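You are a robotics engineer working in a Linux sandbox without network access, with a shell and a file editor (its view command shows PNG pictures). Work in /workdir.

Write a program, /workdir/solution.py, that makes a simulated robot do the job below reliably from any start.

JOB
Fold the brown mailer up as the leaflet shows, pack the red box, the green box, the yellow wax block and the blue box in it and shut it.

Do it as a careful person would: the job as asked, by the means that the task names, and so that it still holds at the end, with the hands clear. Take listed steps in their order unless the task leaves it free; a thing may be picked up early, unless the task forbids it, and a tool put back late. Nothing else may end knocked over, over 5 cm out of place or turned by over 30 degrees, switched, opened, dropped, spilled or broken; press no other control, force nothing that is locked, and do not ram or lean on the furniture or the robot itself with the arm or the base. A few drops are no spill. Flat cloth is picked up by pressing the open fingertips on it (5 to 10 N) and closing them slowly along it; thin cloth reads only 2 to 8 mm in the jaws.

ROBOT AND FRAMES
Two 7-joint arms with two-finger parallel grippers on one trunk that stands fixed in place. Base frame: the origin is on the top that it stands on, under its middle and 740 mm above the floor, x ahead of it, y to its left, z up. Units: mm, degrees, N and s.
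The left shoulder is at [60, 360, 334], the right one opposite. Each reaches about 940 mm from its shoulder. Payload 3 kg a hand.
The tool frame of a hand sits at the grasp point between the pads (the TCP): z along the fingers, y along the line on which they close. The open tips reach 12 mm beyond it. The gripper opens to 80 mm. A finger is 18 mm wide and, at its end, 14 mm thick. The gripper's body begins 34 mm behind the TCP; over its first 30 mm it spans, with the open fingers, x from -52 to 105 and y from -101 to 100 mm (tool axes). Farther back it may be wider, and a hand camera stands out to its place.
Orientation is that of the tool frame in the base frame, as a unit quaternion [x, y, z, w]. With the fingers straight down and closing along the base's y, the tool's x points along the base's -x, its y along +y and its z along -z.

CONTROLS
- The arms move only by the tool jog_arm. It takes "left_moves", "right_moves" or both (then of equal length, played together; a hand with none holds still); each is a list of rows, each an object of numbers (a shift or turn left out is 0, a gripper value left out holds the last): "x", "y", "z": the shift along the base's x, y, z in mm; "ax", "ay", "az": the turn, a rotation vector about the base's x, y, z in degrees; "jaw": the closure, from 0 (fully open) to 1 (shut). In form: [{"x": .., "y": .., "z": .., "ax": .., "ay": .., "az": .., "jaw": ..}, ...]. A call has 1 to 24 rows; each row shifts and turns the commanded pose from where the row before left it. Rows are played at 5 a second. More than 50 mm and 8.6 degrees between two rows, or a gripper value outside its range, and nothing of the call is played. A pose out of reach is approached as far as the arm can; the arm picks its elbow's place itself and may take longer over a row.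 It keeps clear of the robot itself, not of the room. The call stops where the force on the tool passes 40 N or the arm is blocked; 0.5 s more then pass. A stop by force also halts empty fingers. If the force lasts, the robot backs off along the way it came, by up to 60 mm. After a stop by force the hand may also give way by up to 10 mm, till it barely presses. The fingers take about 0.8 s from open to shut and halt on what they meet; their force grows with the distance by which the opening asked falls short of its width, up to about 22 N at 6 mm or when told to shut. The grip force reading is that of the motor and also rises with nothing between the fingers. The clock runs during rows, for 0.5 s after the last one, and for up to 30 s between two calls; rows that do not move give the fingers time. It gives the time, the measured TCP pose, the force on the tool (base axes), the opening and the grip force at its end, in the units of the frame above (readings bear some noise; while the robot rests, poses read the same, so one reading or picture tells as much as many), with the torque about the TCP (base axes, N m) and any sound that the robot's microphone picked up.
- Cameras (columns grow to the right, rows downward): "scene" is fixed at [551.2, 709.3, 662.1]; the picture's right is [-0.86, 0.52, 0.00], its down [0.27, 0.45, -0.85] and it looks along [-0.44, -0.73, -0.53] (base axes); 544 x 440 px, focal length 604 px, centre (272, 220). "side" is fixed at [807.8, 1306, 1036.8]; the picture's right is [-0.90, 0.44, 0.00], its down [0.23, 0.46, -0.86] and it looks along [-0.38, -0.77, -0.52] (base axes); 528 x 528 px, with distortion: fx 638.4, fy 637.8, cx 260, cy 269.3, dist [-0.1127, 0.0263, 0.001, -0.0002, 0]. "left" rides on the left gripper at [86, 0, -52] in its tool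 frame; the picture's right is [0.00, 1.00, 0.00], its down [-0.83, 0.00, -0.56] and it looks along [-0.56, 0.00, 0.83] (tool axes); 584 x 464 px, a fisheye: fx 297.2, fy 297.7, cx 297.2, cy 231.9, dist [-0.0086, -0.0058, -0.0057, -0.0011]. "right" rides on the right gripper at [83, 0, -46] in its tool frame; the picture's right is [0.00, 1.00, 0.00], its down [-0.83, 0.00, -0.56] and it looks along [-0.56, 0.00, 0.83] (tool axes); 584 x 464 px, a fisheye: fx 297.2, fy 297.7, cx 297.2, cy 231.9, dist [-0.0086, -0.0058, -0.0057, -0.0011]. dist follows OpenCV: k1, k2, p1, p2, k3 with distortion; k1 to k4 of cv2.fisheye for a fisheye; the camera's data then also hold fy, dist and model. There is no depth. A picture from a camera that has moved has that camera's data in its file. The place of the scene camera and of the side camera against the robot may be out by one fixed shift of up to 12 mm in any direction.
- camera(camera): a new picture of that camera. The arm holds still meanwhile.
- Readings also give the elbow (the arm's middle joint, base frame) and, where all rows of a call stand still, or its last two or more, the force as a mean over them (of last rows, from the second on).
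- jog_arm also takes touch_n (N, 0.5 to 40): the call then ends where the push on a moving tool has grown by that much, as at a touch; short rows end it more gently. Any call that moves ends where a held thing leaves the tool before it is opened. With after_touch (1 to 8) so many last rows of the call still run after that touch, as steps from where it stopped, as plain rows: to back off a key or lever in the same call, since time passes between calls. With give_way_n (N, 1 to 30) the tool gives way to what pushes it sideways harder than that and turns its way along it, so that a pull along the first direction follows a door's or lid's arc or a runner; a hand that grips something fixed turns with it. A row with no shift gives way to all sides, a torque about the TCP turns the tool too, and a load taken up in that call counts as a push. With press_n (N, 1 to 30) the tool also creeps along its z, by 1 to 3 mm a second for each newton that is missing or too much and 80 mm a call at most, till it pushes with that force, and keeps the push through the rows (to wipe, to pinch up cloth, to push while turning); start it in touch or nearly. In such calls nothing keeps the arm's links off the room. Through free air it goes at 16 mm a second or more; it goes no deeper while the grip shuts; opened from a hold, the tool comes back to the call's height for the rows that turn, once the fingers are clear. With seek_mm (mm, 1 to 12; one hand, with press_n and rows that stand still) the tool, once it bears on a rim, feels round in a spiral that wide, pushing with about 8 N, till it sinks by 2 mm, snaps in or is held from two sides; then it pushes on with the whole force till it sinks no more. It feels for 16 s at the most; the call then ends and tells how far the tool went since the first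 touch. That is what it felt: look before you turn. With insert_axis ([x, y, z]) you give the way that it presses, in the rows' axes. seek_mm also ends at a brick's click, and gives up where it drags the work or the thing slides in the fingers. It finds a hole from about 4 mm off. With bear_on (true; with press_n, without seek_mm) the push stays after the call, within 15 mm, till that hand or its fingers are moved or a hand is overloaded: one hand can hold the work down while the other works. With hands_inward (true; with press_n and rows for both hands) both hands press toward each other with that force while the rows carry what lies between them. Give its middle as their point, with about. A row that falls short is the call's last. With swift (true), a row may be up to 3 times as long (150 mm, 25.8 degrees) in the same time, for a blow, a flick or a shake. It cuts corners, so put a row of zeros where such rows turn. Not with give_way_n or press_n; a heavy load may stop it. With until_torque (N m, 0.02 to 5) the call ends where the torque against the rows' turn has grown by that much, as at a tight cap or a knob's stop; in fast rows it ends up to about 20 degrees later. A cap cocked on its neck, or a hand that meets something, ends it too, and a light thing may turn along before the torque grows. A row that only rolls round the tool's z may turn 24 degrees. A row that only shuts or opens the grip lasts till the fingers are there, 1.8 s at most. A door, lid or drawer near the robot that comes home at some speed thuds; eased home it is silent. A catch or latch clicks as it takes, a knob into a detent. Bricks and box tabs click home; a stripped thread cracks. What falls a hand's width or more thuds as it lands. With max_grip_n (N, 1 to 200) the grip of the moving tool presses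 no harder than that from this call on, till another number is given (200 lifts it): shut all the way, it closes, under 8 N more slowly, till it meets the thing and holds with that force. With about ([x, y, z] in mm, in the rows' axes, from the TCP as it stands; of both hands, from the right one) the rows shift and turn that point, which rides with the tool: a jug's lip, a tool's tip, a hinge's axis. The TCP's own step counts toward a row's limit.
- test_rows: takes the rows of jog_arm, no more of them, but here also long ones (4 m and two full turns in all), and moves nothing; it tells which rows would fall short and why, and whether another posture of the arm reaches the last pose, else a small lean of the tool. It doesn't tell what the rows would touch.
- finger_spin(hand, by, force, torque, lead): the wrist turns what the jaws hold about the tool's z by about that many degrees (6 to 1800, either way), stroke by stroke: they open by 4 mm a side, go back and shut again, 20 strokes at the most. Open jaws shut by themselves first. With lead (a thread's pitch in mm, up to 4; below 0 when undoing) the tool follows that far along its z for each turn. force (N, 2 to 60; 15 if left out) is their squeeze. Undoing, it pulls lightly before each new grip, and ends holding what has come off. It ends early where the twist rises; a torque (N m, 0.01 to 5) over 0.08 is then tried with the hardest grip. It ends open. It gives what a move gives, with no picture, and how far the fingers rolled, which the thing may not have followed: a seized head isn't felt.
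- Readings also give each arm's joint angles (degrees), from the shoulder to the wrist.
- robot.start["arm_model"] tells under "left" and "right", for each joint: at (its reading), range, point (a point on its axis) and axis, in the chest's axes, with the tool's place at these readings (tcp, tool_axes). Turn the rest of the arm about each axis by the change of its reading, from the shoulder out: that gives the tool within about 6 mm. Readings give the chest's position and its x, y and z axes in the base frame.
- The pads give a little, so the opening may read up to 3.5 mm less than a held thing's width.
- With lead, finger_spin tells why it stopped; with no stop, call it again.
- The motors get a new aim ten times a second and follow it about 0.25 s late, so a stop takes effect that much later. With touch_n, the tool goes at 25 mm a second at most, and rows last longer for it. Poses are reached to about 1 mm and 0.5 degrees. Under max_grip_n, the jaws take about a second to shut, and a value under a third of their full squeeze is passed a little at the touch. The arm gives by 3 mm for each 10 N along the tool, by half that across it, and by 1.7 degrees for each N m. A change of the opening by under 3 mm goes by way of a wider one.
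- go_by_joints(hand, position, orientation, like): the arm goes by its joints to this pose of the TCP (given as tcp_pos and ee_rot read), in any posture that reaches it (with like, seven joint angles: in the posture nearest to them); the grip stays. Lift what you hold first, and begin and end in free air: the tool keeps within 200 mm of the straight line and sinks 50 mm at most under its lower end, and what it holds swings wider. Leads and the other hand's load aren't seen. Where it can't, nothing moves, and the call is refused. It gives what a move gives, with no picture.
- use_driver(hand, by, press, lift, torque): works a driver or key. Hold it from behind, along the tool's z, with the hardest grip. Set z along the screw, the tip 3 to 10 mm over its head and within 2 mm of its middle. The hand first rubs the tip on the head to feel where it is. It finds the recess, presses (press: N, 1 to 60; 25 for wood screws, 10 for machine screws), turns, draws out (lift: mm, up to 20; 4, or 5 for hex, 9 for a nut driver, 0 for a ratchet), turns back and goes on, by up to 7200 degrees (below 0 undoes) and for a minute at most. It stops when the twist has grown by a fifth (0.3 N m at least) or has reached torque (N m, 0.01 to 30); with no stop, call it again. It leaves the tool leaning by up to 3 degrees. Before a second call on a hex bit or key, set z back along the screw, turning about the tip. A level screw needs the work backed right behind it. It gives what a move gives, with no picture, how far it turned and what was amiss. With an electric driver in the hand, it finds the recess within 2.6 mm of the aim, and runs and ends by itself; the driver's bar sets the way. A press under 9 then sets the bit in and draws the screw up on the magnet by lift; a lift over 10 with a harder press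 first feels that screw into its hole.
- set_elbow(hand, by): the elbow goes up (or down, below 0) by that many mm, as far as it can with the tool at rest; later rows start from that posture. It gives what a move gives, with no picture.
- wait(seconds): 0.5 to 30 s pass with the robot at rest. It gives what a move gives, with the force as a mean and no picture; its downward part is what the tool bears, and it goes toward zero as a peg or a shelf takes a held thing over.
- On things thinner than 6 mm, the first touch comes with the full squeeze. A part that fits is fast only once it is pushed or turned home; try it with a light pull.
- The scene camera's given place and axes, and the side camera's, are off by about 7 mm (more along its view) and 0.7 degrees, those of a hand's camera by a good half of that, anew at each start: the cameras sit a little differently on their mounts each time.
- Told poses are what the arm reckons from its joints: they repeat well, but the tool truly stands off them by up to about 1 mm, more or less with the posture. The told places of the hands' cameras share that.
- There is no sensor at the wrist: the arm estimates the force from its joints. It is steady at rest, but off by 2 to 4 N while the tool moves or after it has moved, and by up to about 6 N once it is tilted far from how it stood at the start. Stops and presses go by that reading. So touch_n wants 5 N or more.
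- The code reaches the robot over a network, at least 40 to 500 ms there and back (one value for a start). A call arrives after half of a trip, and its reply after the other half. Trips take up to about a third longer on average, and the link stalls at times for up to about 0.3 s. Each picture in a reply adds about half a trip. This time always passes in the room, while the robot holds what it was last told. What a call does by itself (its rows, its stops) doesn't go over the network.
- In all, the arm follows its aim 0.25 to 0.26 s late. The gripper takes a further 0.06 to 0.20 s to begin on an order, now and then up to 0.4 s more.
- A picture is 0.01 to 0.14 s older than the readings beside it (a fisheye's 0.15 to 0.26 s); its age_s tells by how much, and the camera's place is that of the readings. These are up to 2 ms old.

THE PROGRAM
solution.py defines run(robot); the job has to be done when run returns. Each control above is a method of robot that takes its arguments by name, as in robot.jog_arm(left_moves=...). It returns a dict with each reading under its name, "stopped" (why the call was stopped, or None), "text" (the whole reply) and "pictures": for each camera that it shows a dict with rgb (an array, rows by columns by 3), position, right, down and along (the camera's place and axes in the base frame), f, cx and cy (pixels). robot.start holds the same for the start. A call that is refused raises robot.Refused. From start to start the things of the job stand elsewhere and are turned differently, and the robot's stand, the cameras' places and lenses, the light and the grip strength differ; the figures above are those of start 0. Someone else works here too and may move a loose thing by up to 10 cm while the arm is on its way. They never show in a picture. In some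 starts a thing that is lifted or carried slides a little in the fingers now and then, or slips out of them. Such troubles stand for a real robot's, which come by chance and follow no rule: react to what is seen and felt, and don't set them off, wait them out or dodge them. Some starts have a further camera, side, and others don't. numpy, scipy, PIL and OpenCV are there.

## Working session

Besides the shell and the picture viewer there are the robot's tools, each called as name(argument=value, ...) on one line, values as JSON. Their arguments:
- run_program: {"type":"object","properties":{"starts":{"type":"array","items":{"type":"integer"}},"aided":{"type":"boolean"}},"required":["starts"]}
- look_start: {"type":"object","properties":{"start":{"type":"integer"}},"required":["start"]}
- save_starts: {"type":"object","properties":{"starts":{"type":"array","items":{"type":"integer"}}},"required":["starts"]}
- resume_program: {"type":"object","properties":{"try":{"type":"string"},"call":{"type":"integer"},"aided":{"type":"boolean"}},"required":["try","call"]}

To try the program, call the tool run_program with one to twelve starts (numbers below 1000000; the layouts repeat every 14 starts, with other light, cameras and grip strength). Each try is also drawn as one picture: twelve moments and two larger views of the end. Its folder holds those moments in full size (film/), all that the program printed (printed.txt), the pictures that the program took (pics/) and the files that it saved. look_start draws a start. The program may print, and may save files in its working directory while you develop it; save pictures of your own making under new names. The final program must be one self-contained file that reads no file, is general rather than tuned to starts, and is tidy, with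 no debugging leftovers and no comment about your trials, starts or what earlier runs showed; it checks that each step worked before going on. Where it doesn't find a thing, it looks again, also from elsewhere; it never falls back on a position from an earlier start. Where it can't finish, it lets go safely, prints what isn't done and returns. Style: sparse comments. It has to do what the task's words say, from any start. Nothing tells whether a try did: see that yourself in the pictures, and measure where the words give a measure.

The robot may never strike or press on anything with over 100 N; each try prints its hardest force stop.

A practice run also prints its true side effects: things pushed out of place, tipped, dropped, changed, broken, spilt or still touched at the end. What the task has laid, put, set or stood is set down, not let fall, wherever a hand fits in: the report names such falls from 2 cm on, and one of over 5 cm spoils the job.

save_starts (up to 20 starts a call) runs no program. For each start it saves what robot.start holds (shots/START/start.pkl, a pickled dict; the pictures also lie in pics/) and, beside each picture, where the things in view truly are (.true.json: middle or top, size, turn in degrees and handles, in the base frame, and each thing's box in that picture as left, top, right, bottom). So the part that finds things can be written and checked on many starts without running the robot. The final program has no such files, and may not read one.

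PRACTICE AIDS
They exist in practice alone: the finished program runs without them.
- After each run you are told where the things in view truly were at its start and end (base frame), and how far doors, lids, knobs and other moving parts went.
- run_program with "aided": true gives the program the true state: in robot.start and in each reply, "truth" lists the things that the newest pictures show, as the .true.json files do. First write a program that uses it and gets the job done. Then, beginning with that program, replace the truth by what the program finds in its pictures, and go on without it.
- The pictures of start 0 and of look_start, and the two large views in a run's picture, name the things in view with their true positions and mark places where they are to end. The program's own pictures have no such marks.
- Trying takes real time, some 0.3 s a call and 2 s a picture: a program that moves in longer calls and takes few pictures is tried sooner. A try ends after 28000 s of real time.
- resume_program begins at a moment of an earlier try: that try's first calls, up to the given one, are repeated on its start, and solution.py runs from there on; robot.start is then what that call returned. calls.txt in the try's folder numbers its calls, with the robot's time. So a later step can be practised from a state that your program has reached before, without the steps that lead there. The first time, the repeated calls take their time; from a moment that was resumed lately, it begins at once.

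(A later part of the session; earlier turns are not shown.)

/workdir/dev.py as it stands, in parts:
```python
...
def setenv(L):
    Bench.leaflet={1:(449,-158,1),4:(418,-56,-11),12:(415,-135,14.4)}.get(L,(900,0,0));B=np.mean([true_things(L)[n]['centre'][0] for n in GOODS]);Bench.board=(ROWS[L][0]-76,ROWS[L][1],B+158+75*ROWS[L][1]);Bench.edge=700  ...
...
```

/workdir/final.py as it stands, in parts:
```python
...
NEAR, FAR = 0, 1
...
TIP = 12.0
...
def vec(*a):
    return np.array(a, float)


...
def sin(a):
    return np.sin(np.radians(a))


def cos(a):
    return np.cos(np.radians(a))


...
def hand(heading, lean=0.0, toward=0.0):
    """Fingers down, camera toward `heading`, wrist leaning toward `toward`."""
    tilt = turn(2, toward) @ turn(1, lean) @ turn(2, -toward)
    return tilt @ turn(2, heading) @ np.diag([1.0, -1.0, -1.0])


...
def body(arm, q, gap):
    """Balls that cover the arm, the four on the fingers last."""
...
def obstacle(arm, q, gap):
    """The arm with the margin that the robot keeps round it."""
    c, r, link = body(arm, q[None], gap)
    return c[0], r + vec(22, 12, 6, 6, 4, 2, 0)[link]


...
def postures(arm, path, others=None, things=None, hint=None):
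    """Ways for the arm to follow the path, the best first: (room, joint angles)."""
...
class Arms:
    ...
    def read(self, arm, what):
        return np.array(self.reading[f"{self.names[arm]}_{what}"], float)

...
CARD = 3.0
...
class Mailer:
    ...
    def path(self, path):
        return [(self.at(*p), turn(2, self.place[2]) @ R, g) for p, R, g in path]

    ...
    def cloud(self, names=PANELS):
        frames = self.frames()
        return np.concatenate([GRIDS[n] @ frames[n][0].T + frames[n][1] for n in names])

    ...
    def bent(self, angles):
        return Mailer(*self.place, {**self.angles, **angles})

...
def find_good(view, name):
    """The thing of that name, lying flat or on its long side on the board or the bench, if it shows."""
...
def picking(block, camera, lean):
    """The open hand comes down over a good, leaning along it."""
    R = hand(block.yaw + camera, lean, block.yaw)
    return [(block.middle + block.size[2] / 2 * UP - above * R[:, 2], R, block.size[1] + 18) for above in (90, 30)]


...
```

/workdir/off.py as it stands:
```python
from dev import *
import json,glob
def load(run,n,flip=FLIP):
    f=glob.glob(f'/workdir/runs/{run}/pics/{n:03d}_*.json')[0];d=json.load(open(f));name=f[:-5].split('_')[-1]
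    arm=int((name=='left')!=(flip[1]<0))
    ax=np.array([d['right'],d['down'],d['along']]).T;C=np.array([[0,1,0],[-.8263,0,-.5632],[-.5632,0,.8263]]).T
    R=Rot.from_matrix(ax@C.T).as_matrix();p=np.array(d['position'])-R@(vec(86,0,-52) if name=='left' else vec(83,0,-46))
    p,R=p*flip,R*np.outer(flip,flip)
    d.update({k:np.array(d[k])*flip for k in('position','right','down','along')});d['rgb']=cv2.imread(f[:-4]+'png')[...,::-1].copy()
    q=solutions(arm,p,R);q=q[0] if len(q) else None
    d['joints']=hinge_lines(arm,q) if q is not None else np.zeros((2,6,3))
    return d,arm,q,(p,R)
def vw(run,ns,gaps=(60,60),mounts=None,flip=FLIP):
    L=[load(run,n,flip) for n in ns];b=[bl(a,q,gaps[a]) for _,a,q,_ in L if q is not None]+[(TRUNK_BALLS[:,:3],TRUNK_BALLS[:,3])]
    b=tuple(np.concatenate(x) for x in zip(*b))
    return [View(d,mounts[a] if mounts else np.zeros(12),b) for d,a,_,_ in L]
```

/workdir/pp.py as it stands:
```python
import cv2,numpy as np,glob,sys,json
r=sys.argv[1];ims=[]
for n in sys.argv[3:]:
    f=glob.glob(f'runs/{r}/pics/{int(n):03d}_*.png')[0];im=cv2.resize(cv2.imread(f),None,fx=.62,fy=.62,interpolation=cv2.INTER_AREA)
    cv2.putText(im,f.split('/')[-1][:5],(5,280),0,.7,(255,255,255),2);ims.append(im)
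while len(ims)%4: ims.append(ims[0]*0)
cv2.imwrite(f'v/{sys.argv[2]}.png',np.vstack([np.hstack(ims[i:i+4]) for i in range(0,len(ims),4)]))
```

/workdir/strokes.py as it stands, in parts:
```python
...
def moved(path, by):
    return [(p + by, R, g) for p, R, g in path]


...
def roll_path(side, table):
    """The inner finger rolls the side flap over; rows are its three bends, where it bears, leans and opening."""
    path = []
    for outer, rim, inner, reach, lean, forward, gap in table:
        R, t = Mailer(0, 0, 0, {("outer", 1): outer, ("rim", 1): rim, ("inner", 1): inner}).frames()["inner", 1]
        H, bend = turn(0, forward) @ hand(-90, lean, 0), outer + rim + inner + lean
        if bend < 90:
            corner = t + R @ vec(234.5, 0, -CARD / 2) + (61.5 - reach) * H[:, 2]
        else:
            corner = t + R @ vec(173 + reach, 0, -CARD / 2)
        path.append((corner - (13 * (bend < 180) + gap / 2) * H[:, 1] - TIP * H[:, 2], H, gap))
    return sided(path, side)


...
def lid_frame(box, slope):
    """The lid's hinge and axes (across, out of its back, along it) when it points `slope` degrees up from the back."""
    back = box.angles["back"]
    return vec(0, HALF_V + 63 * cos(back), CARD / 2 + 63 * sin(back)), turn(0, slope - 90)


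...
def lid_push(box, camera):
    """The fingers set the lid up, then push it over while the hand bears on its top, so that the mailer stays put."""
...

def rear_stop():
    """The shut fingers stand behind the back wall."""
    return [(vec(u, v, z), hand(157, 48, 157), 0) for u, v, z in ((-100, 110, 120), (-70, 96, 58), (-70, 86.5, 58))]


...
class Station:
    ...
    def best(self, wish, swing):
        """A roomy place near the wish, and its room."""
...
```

View /workdir/v/b.png

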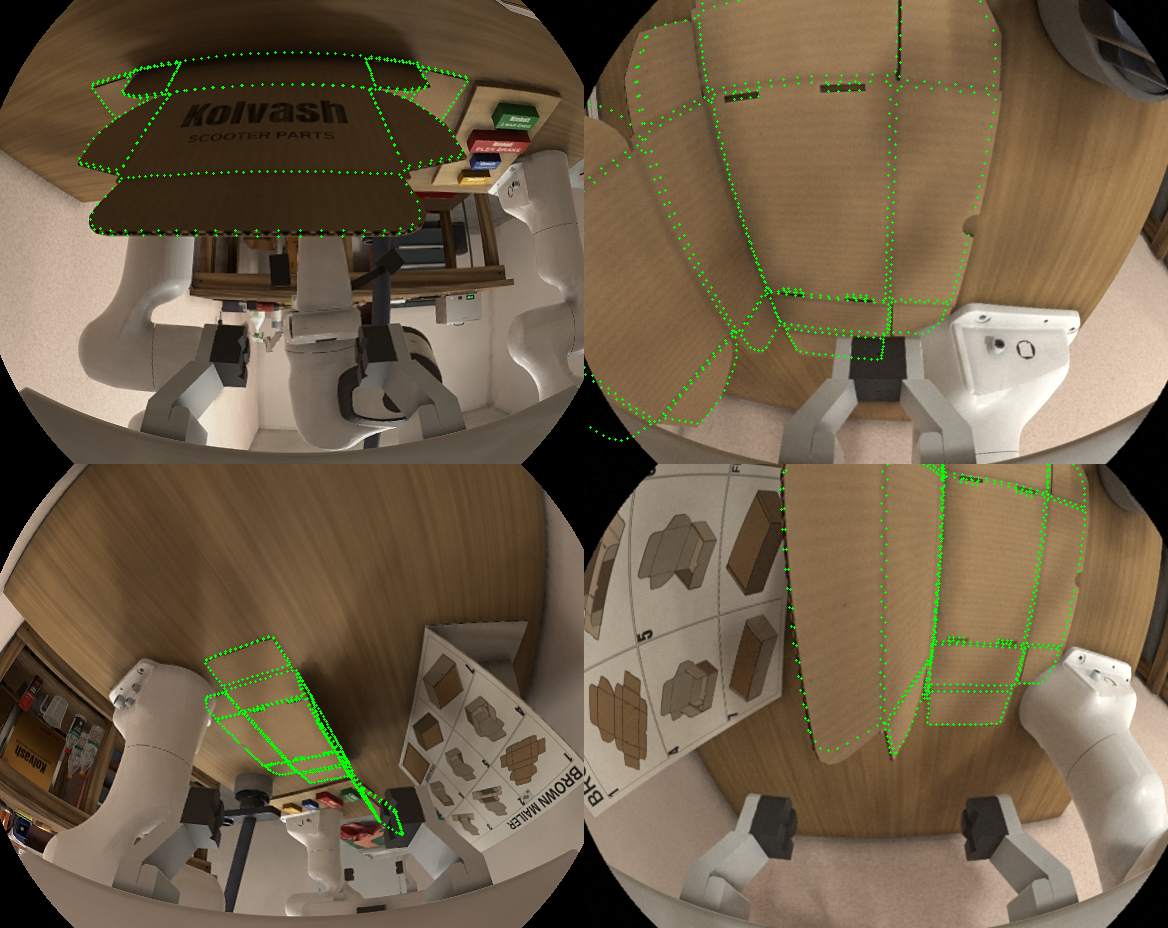

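```bash
cd /workdir && diff runs/085_start200/solution.py runs/090_start222/solution.py; ls -d runs/08[89]*; for d in runs/08[89]*; do echo $d; cat $d/printed.txt | cut -c1-200; done; for r in 085_start200 087_start208 090_start214 090_start222 090_start225; do echo $r; awk '{d=$2-p;p=$2; if($4=="wait"&&d>15&&!s){s=$1}; a[$1]=$1":"substr($4,1,3)sprintf("%.1f",d)} END{for(i=s-14;i<s+12;i++)printf "%s ",a[i];print ""}' runs/$r/calls.txt; done
```

```text
954,959c954,960
<         ring = points[tuple(cv2.approxPolyDP(cv2.convexHull(contour), 3, True)[:, 0, ::-1].T)]
<         for a, b in zip(ring, np.roll(ring, -1, 0)):
<             x, y, _ = (a + b) / 2
<             if x > 350 and 300 < abs(b[1] - a[1]) < 560 and np.cross(b - a, ring.mean(0) - a)[2] * (b[1] - a[1]) < 0:
<                 Bench.leaflet = x, y, np.degrees(np.arctan((a[0] - b[0]) / (b[1] - a[1])))
<                 return True
---
>         ring = points[tuple(cv2.convexHull(contour)[:, 0, ::-1].T)]
>         feet = [(a, b) for a, b in itertools.permutations(ring, 2)
>                 if 300 < b[1] - a[1] < 560 and a[0] + b[0] > 700 and np.cross(unit(b - a), ring - a)[:, 2].max() < 6]
>         if feet:
>             a, b = max(feet, key=lambda foot: foot[1][1] - foot[0][1])
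>             Bench.leaflet = *(a + b)[:2] / 2, np.degrees(np.arctan2(a[0] - b[0], b[1] - a[1]))
>             return True
1007,1008c1008,1009
< STEEP_PUSH = [(84, 222, 44), (78, 139, 34), (62, 100, 20), (50, 72, 14), (48, 54, 16), (72, 53, 26), (95, 54, 34),
<               (115, 55, 40), (135.5, 55, 38)]
---
> STEEP_PUSH = [(84, 222, 44), (93, 204, 55), (94, 168, 55), (78, 139, 34), (62, 100, 20), (50, 72, 14), (48, 54, 16),
>               (72, 53, 26), (95, 54, 34), (115, 55, 40), (135.5, 55, 38)]
1102c1103,1104
<     Before the leaflet, the hand turns its camera away from the lid so that it can stand steeper.
---
>     The hand leans well back where it slides over the tuck flap's crease, in which a steep fingertip would catch.
>     Before the leaflet, it turns its camera away from the lid so that it can stand steeper lower down.
1252c1254
< def closing_path(box, camera):
---
> def closing_path(box, camera, u):
1266c1268
<         path.append((front + tilt @ vec(-25, 40, TIP - overlap), tilt @ hand(camera), 80))
---
>         path.append((front + tilt @ vec(u, 40, TIP - overlap), tilt @ hand(camera), 80))
1268c1270
<         path.append((hinge + L @ vec(0, CARD / 2, 58) + vec(-25, -40, TIP), hand(camera), 80))
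---
>         path.append((hinge + L @ vec(0, CARD / 2, 58) + vec(u, -40, TIP), hand(camera), 80))
1275c1277
<     def __init__(self, box, scenes, states=({},), borne=(), overhanging=()):
---
>     def __init__(self, box, scenes, states=({},), borne=(), overhanging=(), off_shoulder=0):
1277c1279
<         self.borne, self.overhanging = borne, overhanging
---
>         self.borne, self.overhanging, self.off_shoulder = borne, overhanging, off_shoulder
1284c1286,1287
<                     + [box.at(*point)[0] - Bench.edge for point in self.overhanging])
---
>                     + [box.at(*point)[0] - Bench.edge for point in self.overhanging]
>                     + [np.linalg.norm((place - SHOULDER)[:2]) - self.off_shoulder])
1758,1760c1761,1764
<         scenes += [[(FAR, rear_stop())]]
<         if self.packing_place is None or np.abs(self.box.place - self.packing_place).max() > slack:
<             self.bring((238, -45, -86), Station(box, scenes, borne=[(0, 60, 0)]))
---
>         station = Station(box, scenes + [[(FAR, rear_stop())]], borne=[(0, 60, 0)], off_shoulder=349)
>         cramped = self.box.angles["lid"] < 12 and station.room(self.box.place) < -5
>         if cramped or self.packing_place is None or np.abs(self.box.place - self.packing_place).max() > slack:
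>             self.bring((238, -45, -86), station)
1892,1901c1896,1912
<         self.arms.move(FAR, self.approach(FAR, rear_stop()), speed=50)
<         path = self.approach(NEAR, *(closing_path(self.box, camera) for camera in (0, 180)), sweeping=True)
<         self.arms.move(NEAR, path[:5], speed=30, jolts=2)
<         self.arms.move(NEAR, path[5:8], speed=30, jolts=2)
<         self.arms.wait(2)
<         self.arms.move(NEAR, path[8:], speed=30, jolts=2)
<         self.arms.shift(NEAR, -14 * UP, speed=6, touch_n=15)
<         self.arms.wait(10)
<         self.lift(NEAR)
<         self.arms.move(FAR, self.box.path(rear_stop()[1::-1]))
---
>         stop = self.approach(FAR, rear_stop())
>         self.arms.move(FAR, stop, speed=50)
>         for u in (-25, -5, -45):
>             paths = [closing_path(self.box, camera, u) for camera in (0, 180)]
>             if any(room > -5 for path in paths for room, _ in postures(NEAR, self.box.path(path), self.arms.other(NEAR))):
>                 break
>         try:
>             path = self.approach(NEAR, *paths, sweeping=True)
>             self.arms.move(NEAR, path[:5], speed=30, jolts=2)
>             self.arms.move(NEAR, path[5:8], speed=30, jolts=2)
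>             self.arms.wait(2)
>             self.arms.move(NEAR, path[8:], speed=30, jolts=2)
>             self.arms.shift(NEAR, -14 * UP, speed=6, touch_n=15)
>             self.arms.wait(10)
>             self.lift(NEAR)
>         finally:
>             self.arms.move(FAR, stop[1::-1])
runs/088_start211
runs/089_start211
runs/088_start211
1 up [203.0, 176.0] -80.0 1 [86, 21, 1] tcp [-25.5  38.2 206.4] F [-0.2 -1.1  2.5] [-2.5  5.4 16.9]
2 0 [203.0, 176.0] -80.0 0 [72, 17, 1] tcp [-25.4 101.8 223.7] F [-0.5  0.4  0.8] [-2.7  5.  18.1]
3 1 [203.0, 176.0] -80.0 0 [73, 17, 1] tcp [-25.3 102.  223. ] F [-1.   0.1  1.1] [-2.6  3.2 16.9]
4 2 [203.0, 176.0] -80.0 0 [72, 17, 1] tcp [-25.5 102.2 223.1] F [-1.8 -0.9  1.7] [-2.2  3.3 16.9]
5 3 [203.0, 176.0] -80.0 0 [72, 17, 1] tcp [-25.7 102.3 223.1] F [-1.6 -0.7  1.5] [-2.1  2.9 16.9]
6 4 [203.0, 176.0] -80.0 0 [14, 92, 1] tcp [-25.5 106.9 142.6] F [-1.  -0.4  6.6] [-2.7  1.6 18.6]
7 5 [203.0, 176.0] -80.0 0 [32, 71, 1] tcp [-25.1 123.3  97.3] F [-1.  -0.6  1.1] [-2.8  1.3 18.7]
8 6 [203.0, 176.0] -80.0 0 [4, 107, 1] tcp [-25.4 121.5  65.4] F [-1.5 -0.7  5.1] [-2.6  1.  18.1]
9 7 [203.0, 176.0] -80.0 0 [4, 125, 1] tcp [-25.4 112.8  51. ] F [1.5 0.7 6.7] [-2.8  1.4 18.3]
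10 8 [203.0, 176.0] -80.0 0 [21, 128, -2] tcp [-25.5  95.2  58.5] F [ 4.4 -1.1  2.6] [-4.5  2.4 19.2]
the left arm stopped in row 3 (right hand): the force on the tool passed its limit at 40 N (the readings are from after the stop); the commanded pose is now the measured one
11 stop [198.0, 176.0] -80.0 0 [15, 127, -1] tcp [-25.6  90.3  61. ] F [-0.7 -0.8  3.4] [-1.1 -0.1  1.4]
runs/089_start211
1 up [203.0, 176.0] -80.0 1 [87, 20, 1] tcp [-25.6  37.5 205.9] F [-0.6 -0.4  3.9] [-2.6  4.6 16.8]
2 0 [203.0, 176.0] -80.0 0 [72, 17, 1] tcp [-24.9 101.8 222.9] F [-0.9 -1.4  0.7] [-2.2  3.9 18.7]
3 1 [203.0, 176.0] -80.0 0 [73, 17, 1] tcp [-25.5 101.7 223.5] F [-1.4  0.1  1.3] [-2.2  3.5 18.7]
4 2 [203.0, 176.0] -80.0 0 [72, 17, 1] tcp [-24.7 102.  223.3] F [ 0.1 -1.2  1.5] [-1.8  3.2 18.3]
5 3 [203.0, 176.0] -80.0 0 [72, 17, 1] tcp [-24.8 102.3 223.6] F [ 0.1 -0.9  1.4] [-1.6  2.7 18.3]
6 4 [203.0, 176.0] -80.0 0 [80, 19, 1] tcp [-25.4  68.9 203.4] F [-0.6 -0.6  2.3] [-1.4  2.  18.1]
7 5 [203.0, 177.0] -80.0 0 [83, 19, 1] tcp [-25.   67.4 167. ] F [-1.8 -0.3  3.2] [-1.5  1.6 18.3]
8 6 [203.0, 177.0] -80.0 0 [72, 16, 1] tcp [-25.6 107.  141.3] F [-2.4 -0.2  2. ] [-1.8  1.6 17.9]
9 7 [203.0, 177.0] -80.0 0 [71, 17, 1] tcp [-25.3 122.8  96.4] F [-0.1 -1.3  1.7] [-2.1  1.3 17.6]
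10 8 [203.0, 177.0] -80.0 0 [68, 27, -8] tcp [-25.6 123.5  65.6] F [ 4.7 -0.8  3.6] [-1.8  1.5 17.7]
11 9 [203.0, 177.0] -80.0 0 [62, 46, -8] tcp [-25.8 115.1  51.7] F [ 7.2 -2.4  8. ] [-2.   1.6 18.6]
12 10 [203.0, 177.0] -80.0 0 [76, 28, -8] tcp [-25.   93.6  57.2] F [ 0.9 -0.7  0.6] [-1.3  1.4 18.2]
13 11 [203.0, 177.0] -80.0 1 [96, 21, -8] tcp [-25.6  74.   58.5] F [ 2.6 -0.8  1. ] [-1.4  1.4 18.3]
14 12 [203.0, 177.0] -80.0 2 [115, -4, -8] tcp [-25.1  58.5  53.9] F [ 6.9 -2.5  1.6] [-0.9  2.5 19.5]
15 13 [202.0, 177.0] -80.0 0 [134, -27, -8] tcp [-25.7  44.3  44.1] F [10.  -3.3  3.3] [-1.5  2.  18.5]
085_start200
     1:jog3.4 2:go_1.8 3:go_3.9 4:go_2.4 5:go_3.1 6:go_3.0 7:wai1.4 8:cam0.4 9:cam1.0 10:wai23.1 11:cam0.5 12:cam0.9 13:go_2.6 14:jog1.5 15:go_3.0 16:wai1.4 17:cam0.4 18:go_3.3 19:wai1.4 20:cam0.5 21:go_6.6 
087_start208
    1:jog3.4 2:go_1.4 3:go_3.4 4:go_2.1 5:go_2.0 6:go_3.7 7:go_2.1 8:wai1.1 9:cam0.2 10:cam0.7 11:wai25.1 12:cam0.1 13:cam0.7 14:go_2.2 15:jog1.1 16:go_2.7 17:wai1.1 18:cam0.2 19:go_3.0 20:wai1.1 21:cam0.2 22:go_6.2 
090_start214
    1:jog4.0 2:go_2.5 3:go_3.8 4:go_2.3 5:go_2.2 6:go_4.1 7:go_2.3 8:wai1.4 9:cam0.4 10:cam0.9 11:wai21.6 12:cam0.4 13:cam0.8 14:go_2.4 15:jog1.4 16:go_3.0 17:wai1.4 18:cam0.3 19:go_3.2 20:wai1.5 21:cam0.5 22:go_6.4 
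090_start222
    1:jog3.2 2:go_1.3 3:go_3.6 4:go_2.1 5:go_2.0 6:go_3.7 7:go_2.1 8:wai1.2 9:cam0.2 10:cam0.6 11:wai21.0 12:cam0.2 13:cam0.6 14:go_2.2 15:jog1.1 16:go_2.8 17:wai1.2 18:cam0.2 19:go_2.9 20:wai1.2 21:cam0.2 22:go_6.2 
090_start225
    1:jog2.4 2:go_1.3 3:go_3.5 4:go_2.1 5:go_1.2 6:go_3.5 7:go_2.1 8:wai1.1 9:cam0.2 10:cam0.5 11:wai20.6 12:cam0.1 13:cam0.6 14:go_2.0 15:jog1.1 16:go_2.7 17:wai1.1 18:cam0.2 19:go_2.9 20:wai1.1 21:cam0.2 22:go_6.1 
```

View /workdir/runs/090_start222/film/10_379s.png

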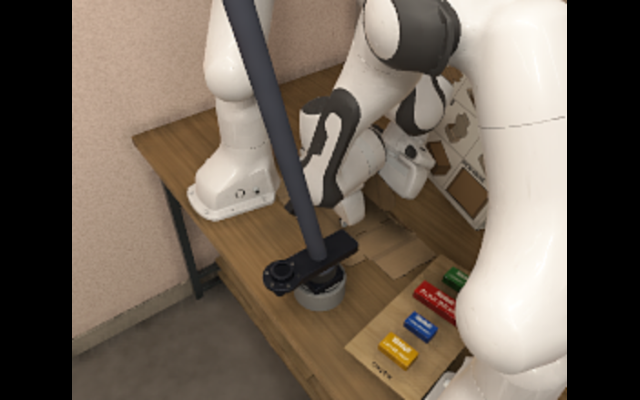

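```bash
cd /workdir && cp job.py job_090.bak && cp strokes.py strokes_090.bak && python3 - <<'E'
s=open('strokes.py').read()
old=s[s.index('    path = []\n    for slope in box.slope(), *np.linspace(max'):s.index('def rear_stop')]
new='''    upright, path = max(box.slope(), 81), []
    for slope in np.linspace(upright, 143, 10):
        hinge, L = lid_frame(box, slope)
        tip = vec(0, CARD / 2 + max(0, 12 * sin(slope) + 36 * cos(slope)), 125 - min(48.5 / sin(slope), 60))
        path.append((hinge + L @ tip + vec(0, 14, TIP), hand(camera), 0))
    behind = 3 + 125 * (cos(box.slope()) - cos(upright))
    return [moved(path, vec(0, v, z))[0] for v, z in ((behind, 75), (behind, 8), (3, 6))] + path


'''
open('strokes.py','w').write(s.replace(old,new))
E
cat > t.py <<'E'
from dev import *
import sys
setenv(4)
base={'front':88,'back':85,'lid':-15,'tuck':55}
for s in(1,-1): base.update({('front ear',s):90,('back ear',s):90,('outer',s):90,('rim',s):80,('inner',s):100,('wing',s):84})
box=Mailer(238,-45,-86,base)
near=max((w for c in(0,180) for w in postures(NEAR,box.path(lid_push(box,c)))[:1]),key=lambda w:w[0]);print('near room',near[0],len(near[1]))
ways={c:postures(NEAR,box.path(lid_push(box,c)[:6]))[0] for c in(0,180)};print({c:w[0] for c,w in ways.items()},[postures(NEAR,box.path(lid_push(box,c)))[0][0] for c in (0,180)])
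tree=cKDTree(np.r_[box.cloud(),box.bent({'lid':10,'tuck':85}).cloud()])
out=[]
fam=[(u,z,h+c,l,h,0) for u in(-70,-50,-30) for z in(58,) for h in(203,215,230) for l in(35,48) for c in (0,180)] if sys.argv[1]=='a' else [(u,z,h,l,t,g) for u in(-45,-25) for z in(52,) for h,t,g in((90,-90,80),(-90,-90,80),(120,-150,0),(135,-135,0),(-60,-150,0),(90,-160,0)) for l in((10,20) if g else (25,35))]
for u,z,h,l,t,g in fam:
    R=hand(h,l,t);reach=max((R@vec(x,y,zz))[1] for x in(-9,9) for y in(-14-g/2,14+g/2) for zz in(12,0))
    p=vec(u,-67-reach,z);best=None
    for c in(0,180):
        w=postures(FAR,box.path([(p,R,g)]),obstacle(NEAR,ways[c][1][-1],0),tree)
        if w and(best is None or w[0][0]>best[0]): best=w[0][0],c,w[0][1][-1]
    if best:
        cc,r,link=body(FAR,best[2][None],g);d=(tree.query(cc[0,:-4])[0]-r[:-4]).min()
        print((u,round(p[1],1),z,h,l,t,g),'room',round(best[0]),'cam',best[1],'card',round(d),flush=True)
E
(OMP_NUM_THREADS=1 python3 t.py a >a.txt 2>&1 & OMP_NUM_THREADS=1 python3 t.py b; wait; cat a.txt); ls runs/090_start212/pics | grep png | awk -F_ '$1>380 && $1<580' | tr '\n' ' '
```

```text
near room 30.0 15
near room 30.0 15
Traceback (most recent call last):
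  File "/workdir/t.py", line 8, in <module>
    ways={c:postures(NEAR,box.path(lid_push(box,c)[:6]))[0] for c in(0,180)};print({c:w[0] for c,w in ways.items()},[postures(NEAR,box.path(lid_push(box,c)))[0][0] for c in (0,180)])
            ~~~~~~~~~~~~~~~~~~~~~~~~~~~~~~~~~~~~~~~~~~~~^^^
IndexError: list index out of range
381_right.png 396_right.png 397_left.png 405_right.png 406_left.png 413_right.png 429_right.png 430_left.png 437_right.png 438_left.png 446_right.png 453_right.png 454_left.png 462_right.png 468_right.png 484_right.png 485_left.png 492_right.png 493_left.png 501_right.png 506_right.png 519_right.png 520_left.png 527_right.png 528_left.png 536_right.png 543_right.png 544_left.png 552_right.png 558_right.png 565_right.png 566_left.png 575_right.png Traceback (most recent call last):
  File "/workdir/t.py", line 8, in <module>
    ways={c:postures(NEAR,box.path(lid_push(box,c)[:6]))[0] for c in(0,180)};print({c:w[0] for c,w in ways.items()},[postures(NEAR,box.path(lid_push(box,c)))[0][0] for c in (0,180)])
            ~~~~~~~~~~~~~~~~~~~~~~~~~~~~~~~~~~~~~~~~~~~~^^^
IndexError: list index out of range
```

```bash
cd /workdir && sed -i 's/^ways=.*/ways={c:w[0] for c in(0,180) if (w:=postures(NEAR,box.path(lid_push(box,c)[:6])))};print({c:w[0] for c,w in ways.items()})/; s/^    for c in(0,180):/    for c in ways:/' t.py
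(OMP_NUM_THREADS=1 python3 t.py a >a.txt 2>&1 & OMP_NUM_THREADS=1 python3 t.py b; wait; cat a.txt); python3 pp.py 090_start212 a 381 396 405 413 429 446 453 462 468 484 501 506
```

```text
near room 30.0 15
{0: np.float64(30.0)}
(-45, np.float64(-77.9), 52, 90, 10, -90, 80) room 15 cam 0 card 25
(-45, np.float64(-79.6), 52, 90, 20, -90, 80) room 9 cam 0 card 29
(-45, np.float64(-77.9), 52, -90, 10, -90, 80) room -21 cam 0 card 25
(-45, np.float64(-79.6), 52, -90, 20, -90, 80) room -12 cam 0 card 29
(-45, np.float64(-83.7), 52, 120, 25, -150, 0) room 16 cam 0 card 16
(-45, np.float64(-84.0), 52, 120, 35, -150, 0) room 10 cam 0 card 18
(-45, np.float64(-85.9), 52, 135, 25, -135, 0) room 10 cam 0 card 26
(-45, np.float64(-86.3), 52, 135, 35, -135, 0) room 5 cam 0 card 26
(-45, np.float64(-83.7), 52, -60, 25, -150, 0) room -7 cam 0 card 20
(-45, np.float64(-84.0), 52, -60, 35, -150, 0) room -14 cam 0 card 15
(-45, np.float64(-78.1), 52, 90, 25, -160, 0) room 23 cam 0 card 6
(-45, np.float64(-79.0), 52, 90, 35, -160, 0) room 20 cam 0 card 1
(-25, np.float64(-77.9), 52, 90, 10, -90, 80) room 7 cam 0 card 25
(-25, np.float64(-79.6), 52, 90, 20, -90, 80) room 16 cam 0 card 29
(-25, np.float64(-77.9), 52, -90, 10, -90, 80) room -8 cam 0 card 25
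(-25, np.float64(-79.6), 52, -90, 20, -90, 80) room -3 cam 0 card 29
(-25, np.float64(-83.7), 52, 120, 25, -150, 0) room 20 cam 0 card 13
(-25, np.float64(-84.0), 52, 120, 35, -150, 0) room 11 cam 0 card 13
(-25, np.float64(-85.9), 52, 135, 25, -135, 0) room -2 cam 0 card 20
(-25, np.float64(-86.3), 52, 135, 35, -135, 0) room 2 cam 0 card 16
(-25, np.float64(-83.7), 52, -60, 25, -150, 0) room 11 cam 0 card 21
(-25, np.float64(-84.0), 52, -60, 35, -150, 0) room 3 cam 0 card 16
(-25, np.float64(-78.1), 52, 90, 25, -160, 0) room 22 cam 0 card 1
(-25, np.float64(-79.0), 52, 90, 35, -160, 0) room 18 cam 0 card -1
near room 30.0 15
{0: np.float64(30.0)}
(-70, np.float64(-85.5), 58, 203, 35, 203, 0) room -26 cam 0 card 18
(-70, np.float64(-85.5), 58, 383, 35, 203, 0) room -26 cam 0 card 18
(-70, np.float64(-85.7), 58, 203, 48, 203, 0) room -23 cam 0 card 14
(-70, np.float64(-85.7), 58, 383, 48, 203, 0) room -23 cam 0 card 14
(-70, np.float64(-86.6), 58, 215, 35, 215, 0) room -31 cam 0 card 21
(-70, np.float64(-86.6), 58, 395, 35, 215, 0) room -31 cam 0 card 21
(-70, np.float64(-87.0), 58, 215, 48, 215, 0) room -35 cam 0 card 19
(-70, np.float64(-87.0), 58, 395, 48, 215, 0) room -35 cam 0 card 19
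(-70, np.float64(-86.9), 58, 230, 35, 230, 0) room -24 cam 0 card 25
(-70, np.float64(-86.9), 58, 410, 35, 230, 0) room -24 cam 0 card 25
(-70, np.float64(-87.4), 58, 230, 48, 230, 0) room -38 cam 0 card 26
(-70, np.float64(-87.4), 58, 410, 48, 230, 0) room -38 cam 0 card 26
(-50, np.float64(-85.5), 58, 203, 35, 203, 0) room -30 cam 0 card 15
(-50, np.float64(-85.5), 58, 383, 35, 203, 0) room -30 cam 0 card 15
(-50, np.float64(-85.7), 58, 203, 48, 203, 0) room -32 cam 0 card 8
(-50, np.float64(-85.7), 58, 383, 48, 203, 0) room -32 cam 0 card 8
(-50, np.float64(-86.6), 58, 215, 35, 215, 0) room -28 cam 0 card 16
(-50, np.float64(-86.6), 58, 395, 35, 215, 0) room -28 cam 0 card 16
(-50, np.float64(-87.0), 58, 215, 48, 215, 0) room -41 cam 0 card 10
(-50, np.float64(-87.0), 58, 395, 48, 215, 0) room -41 cam 0 card 10
(-50, np.float64(-86.9), 58, 230, 35, 230, 0) room -12 cam 0 card 20
(-50, np.float64(-86.9), 58, 410, 35, 230, 0) room -12 cam 0 card 20
(-50, np.float64(-87.4), 58, 230, 48, 230, 0) room -26 cam 0 card 17
(-50, np.float64(-87.4), 58, 410, 48, 230, 0) room -26 cam 0 card 17
(-30, np.float64(-85.5), 58, 203, 35, 203, 0) room -25 cam 0 card 15
(-30, np.float64(-85.5), 58, 383, 35, 203, 0) room -25 cam 0 card 15
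(-30, np.float64(-85.7), 58, 203, 48, 203, 0) room -36 cam 0 card 6
(-30, np.float64(-85.7), 58, 383, 48, 203, 0) room -36 cam 0 card 6
(-30, np.float64(-86.6), 58, 215, 35, 215, 0) room -16 cam 0 card 15
(-30, np.float64(-86.6), 58, 395, 35, 215, 0) room -16 cam 0 card 15
(-30, np.float64(-87.0), 58, 215, 48, 215, 0) room -30 cam 0 card 7
(-30, np.float64(-87.0), 58, 395, 48, 215, 0) room -30 cam 0 card 7
(-30, np.float64(-86.9), 58, 230, 35, 230, 0) room 0 cam 0 card 16
(-30, np.float64(-86.9), 58, 410, 35, 230, 0) room 0 cam 0 card 16
(-30, np.float64(-87.4), 58, 230, 48, 230, 0) room -14 cam 0 card 11
(-30, np.float64(-87.4), 58, 410, 48, 230, 0) room -19 cam 0 card 11
```

View /workdir/v/a.png

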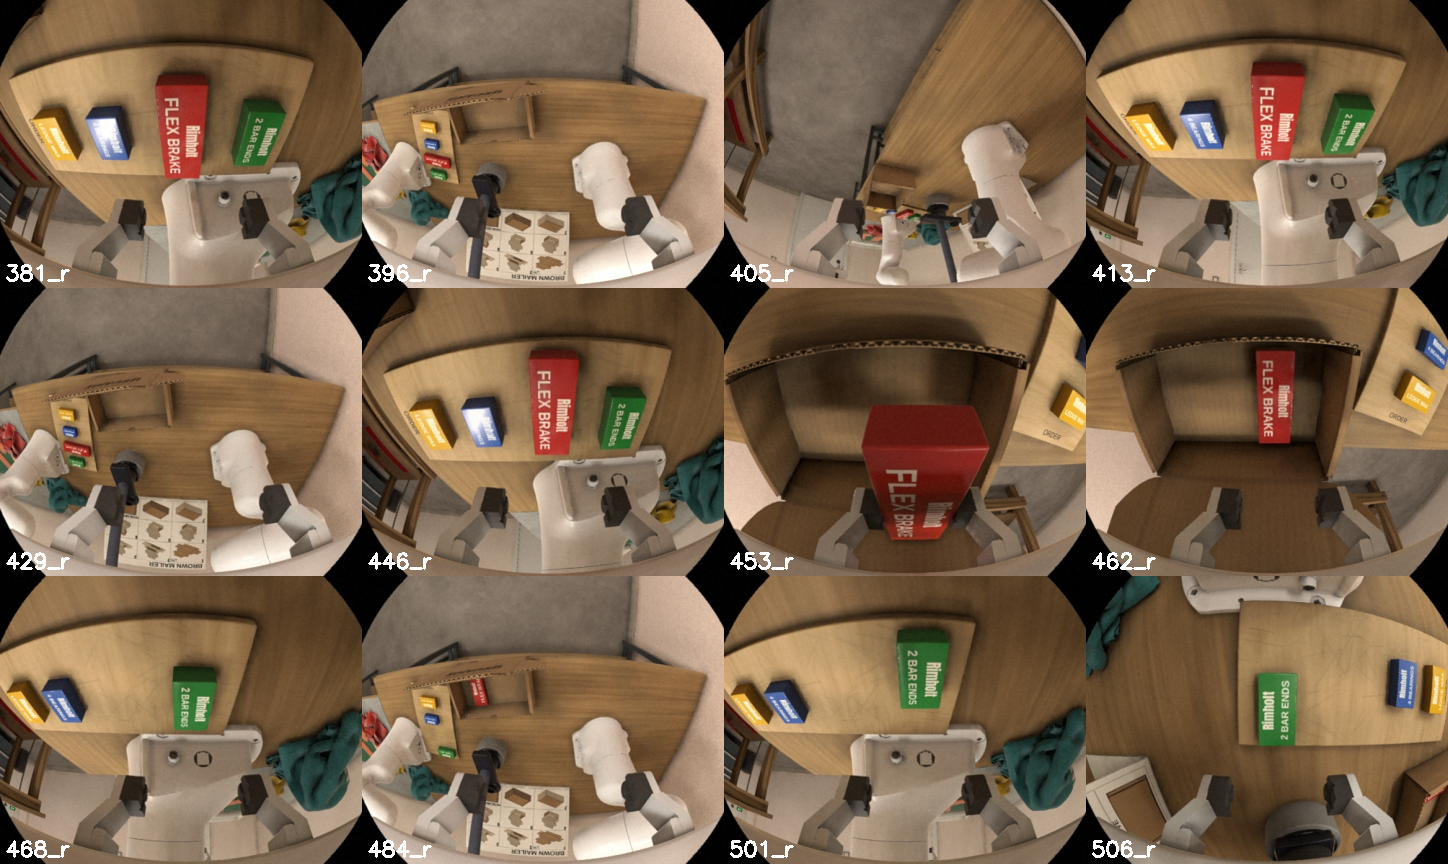

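```bash
cd /workdir && cat > t.py <<'E'
from off import *
import os,sys
def calls(r):
    L=[l.split() for l in open(f'runs/{r}/calls.txt')];L=[l for l in L if l and l[0].isdigit()]
    cams=[i for i,l in enumerate(L) if l[3]=='camera'];ns=[n for n in sorted(int(os.path.basename(f)[:3]) for f in glob.glob(f'runs/{r}/pics/*.png')) if n]
    return L,dict(zip(ns,cams))
r='090_start212';setenv(2);L,ix=calls(r);I=np.ones(3)
qf=postures(FAR,[(vec(70,735,190),hand(270),80)])[0][1][0];oth=obstacle(FAR,qf,80)
for n,name in((381,'red box'),(413,'red box'),(446,'red box'),(468,'green box'),(501,'green box'),(506,'green box'),(536,'green box'),(558,'yellow wax block')):
    V=vw(r,[n],flip=I)[0];m,b=find_good(V,name);p,R=load(r,n,I)[3]
    print(n,name,round(m,2),b.middle,round(b.yaw),b.size,'tcp',p,'z',R[:,2].round(2).tolist(),'x',R[:,0].round(1).tolist())
    print('   ',{(c,l):round((postures(NEAR,picking(b,c,l),oth)+[(-99,)])[0][0]) for c in(0,180) for l in(0,-10,10,-20,20)})
    i=ix[n];print('   ',[(l[3][:3],round(float(l[1])-float(k[1]),1)) for k,l in zip(L[i:i+8],L[i+1:i+9])])
E
python3 t.py
```

```text
381 red box 0.86 [ 63.8 196.8  22.1] 79 [105.  36.  20.] tcp [ 58.8 178.4 115.5] z [0.03, 0.18, -0.98] x [-0.2, -1.0, -0.2]
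    {(0, 0): -55, (0, -10): -39, (0, 10): -71, (0, -20): -19, (0, 20): -88, (180, 0): -5, (180, -10): 11, (180, 10): -30, (180, -20): 19, (180, 20): -88}
    [('jog', 2.6), ('jog', 2.4), ('jog', 2.1), ('jog', 0.8), ('jog', 0.8), ('jog', 1.4), ('jog', 1.8), ('jog', 1.4)]
413 red box 0.99 [ 62.5 188.9  22.1] 78 [105.  36.  20.] tcp [ 61.1 162.  121.2] z [0.06, 0.34, -0.94] x [-0.2, -0.9, -0.3]
    {(0, 0): -47, (0, -10): -31, (0, 10): -63, (0, -20): -12, (0, 20): -80, (180, 0): 3, (180, -10): 19, (180, 10): -22, (180, -20): 12, (180, 20): -80}
    [('jog', 2.6), ('jog', 2.4), ('jog', 2.0), ('jog', 0.7), ('jog', 0.9), ('jog', 1.4), ('jog', 1.8), ('jog', 2.1)]
446 red box 0.93 [ 60.3 183.8  22.1] 77 [105.  36.  20.] tcp [ 62.6 170.7 126.6] z [0.04, 0.17, -0.99] x [-0.2, -1.0, -0.2]
    {(0, 0): -42, (0, -10): -26, (0, 10): -58, (0, -20): -7, (0, 20): -76, (180, 0): 8, (180, -10): 22, (180, 10): -17, (180, -20): 8, (180, 20): -75}
    [('jog', 2.6), ('jog', 2.4), ('jog', 1.6), ('go_', 2.2), ('go_', 2.9), ('wai', 1.0), ('cam', 0.2), ('cam', 0.4)]
468 green box 1.0 [ -2.7 209.6  22. ] 80 [66. 34. 20.] tcp [ -1.2 174.3 121.7] z [0.05, 0.33, -0.94] x [-0.1, -0.9, -0.3]
    {(0, 0): -55, (0, -10): -40, (0, 10): -71, (0, -20): -20, (0, 20): -96, (180, 0): -5, (180, -10): -9, (180, 10): -38, (180, -20): -8, (180, 20): -96}
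    [('jog', 2.3), ('jog', 2.4), ('jog', 2.6), ('jog', 0.8), ('jog', 0.8), ('jog', 1.4), ('jog', 2.0), ('jog', 1.4)]
501 green box 0.96 [-14.6 176.6  22. ] 81 [66. 34. 20.] tcp [ -5.1 175.3 121.3] z [0.06, 0.33, -0.94] x [-0.2, -0.9, -0.3]
    {(0, 0): -21, (0, -10): -16, (0, 10): -37, (0, -20): -9, (0, 20): -65, (180, 0): -3, (180, -10): -16, (180, 10): -9, (180, -20): -9, (180, 20): -65}
    [('go_', 2.0), ('go_', 5.0), ('go_', 1.1), ('wai', 1.2), ('cam', 0.1), ('jog', 1.8), ('jog', 1.0), ('jog', 0.8)]
506 green box 1.0 [ -4.2 177.6  22. ] 81 [66. 34. 20.] tcp [-15.1 149.7 123.2] z [0.05, 0.34, -0.94] x [0.1, 0.9, 0.3]
    {(0, 0): -27, (0, -10): -17, (0, 10): -44, (0, -20): -2, (0, 20): -66, (180, 0): 0, (180, -10): -17, (180, 10): -8, (180, -20): -2, (180, 20): -66}
    [('jog', 1.8), ('jog', 1.0), ('jog', 0.8), ('jog', 1.4), ('jog', 1.0), ('jog', 1.4), ('go_', 2.7), ('go_', 2.3)]
536 green box 0.91 [-14.7 177.5  22.1] 81 [66. 34. 20.] tcp [-10.3 174.6 128.3] z [0.0, 0.0, -1.0] x [-0.2, -1.0, -0.0]
    {(0, 0): -22, (0, -10): -15, (0, 10): -38, (0, -20): -10, (0, 20): -65, (180, 0): -3, (180, -10): -15, (180, 10): -10, (180, -20): -10, (180, 20): -65}
    [('jog', 2.5), ('jog', 2.4), ('jog', 1.6), ('go_', 1.9), ('go_', 2.7), ('wai', 1.1), ('cam', 0.1), ('cam', 0.5)]
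558 yellow wax block 0.67 [194.1 174.4  21. ] 79 [60. 35. 18.] tcp [198.9 171.2 126.9] z [0.0, -0.0, -1.0] x [-0.2, -1.0, 0.0]
    {(0, 0): 20, (0, -10): 20, (0, 10): 7, (0, -20): 18, (0, 20): -33, (180, 0): 20, (180, -10): 20, (180, 10): 7, (180, -20): 18, (180, 20): -33}
    [('jog', 2.6), ('jog', 2.4), ('jog', 1.6), ('go_', 1.6), ('go_', 1.8), ('wai', 1.1), ('cam', 0.1), ('cam', 0.4)]
```

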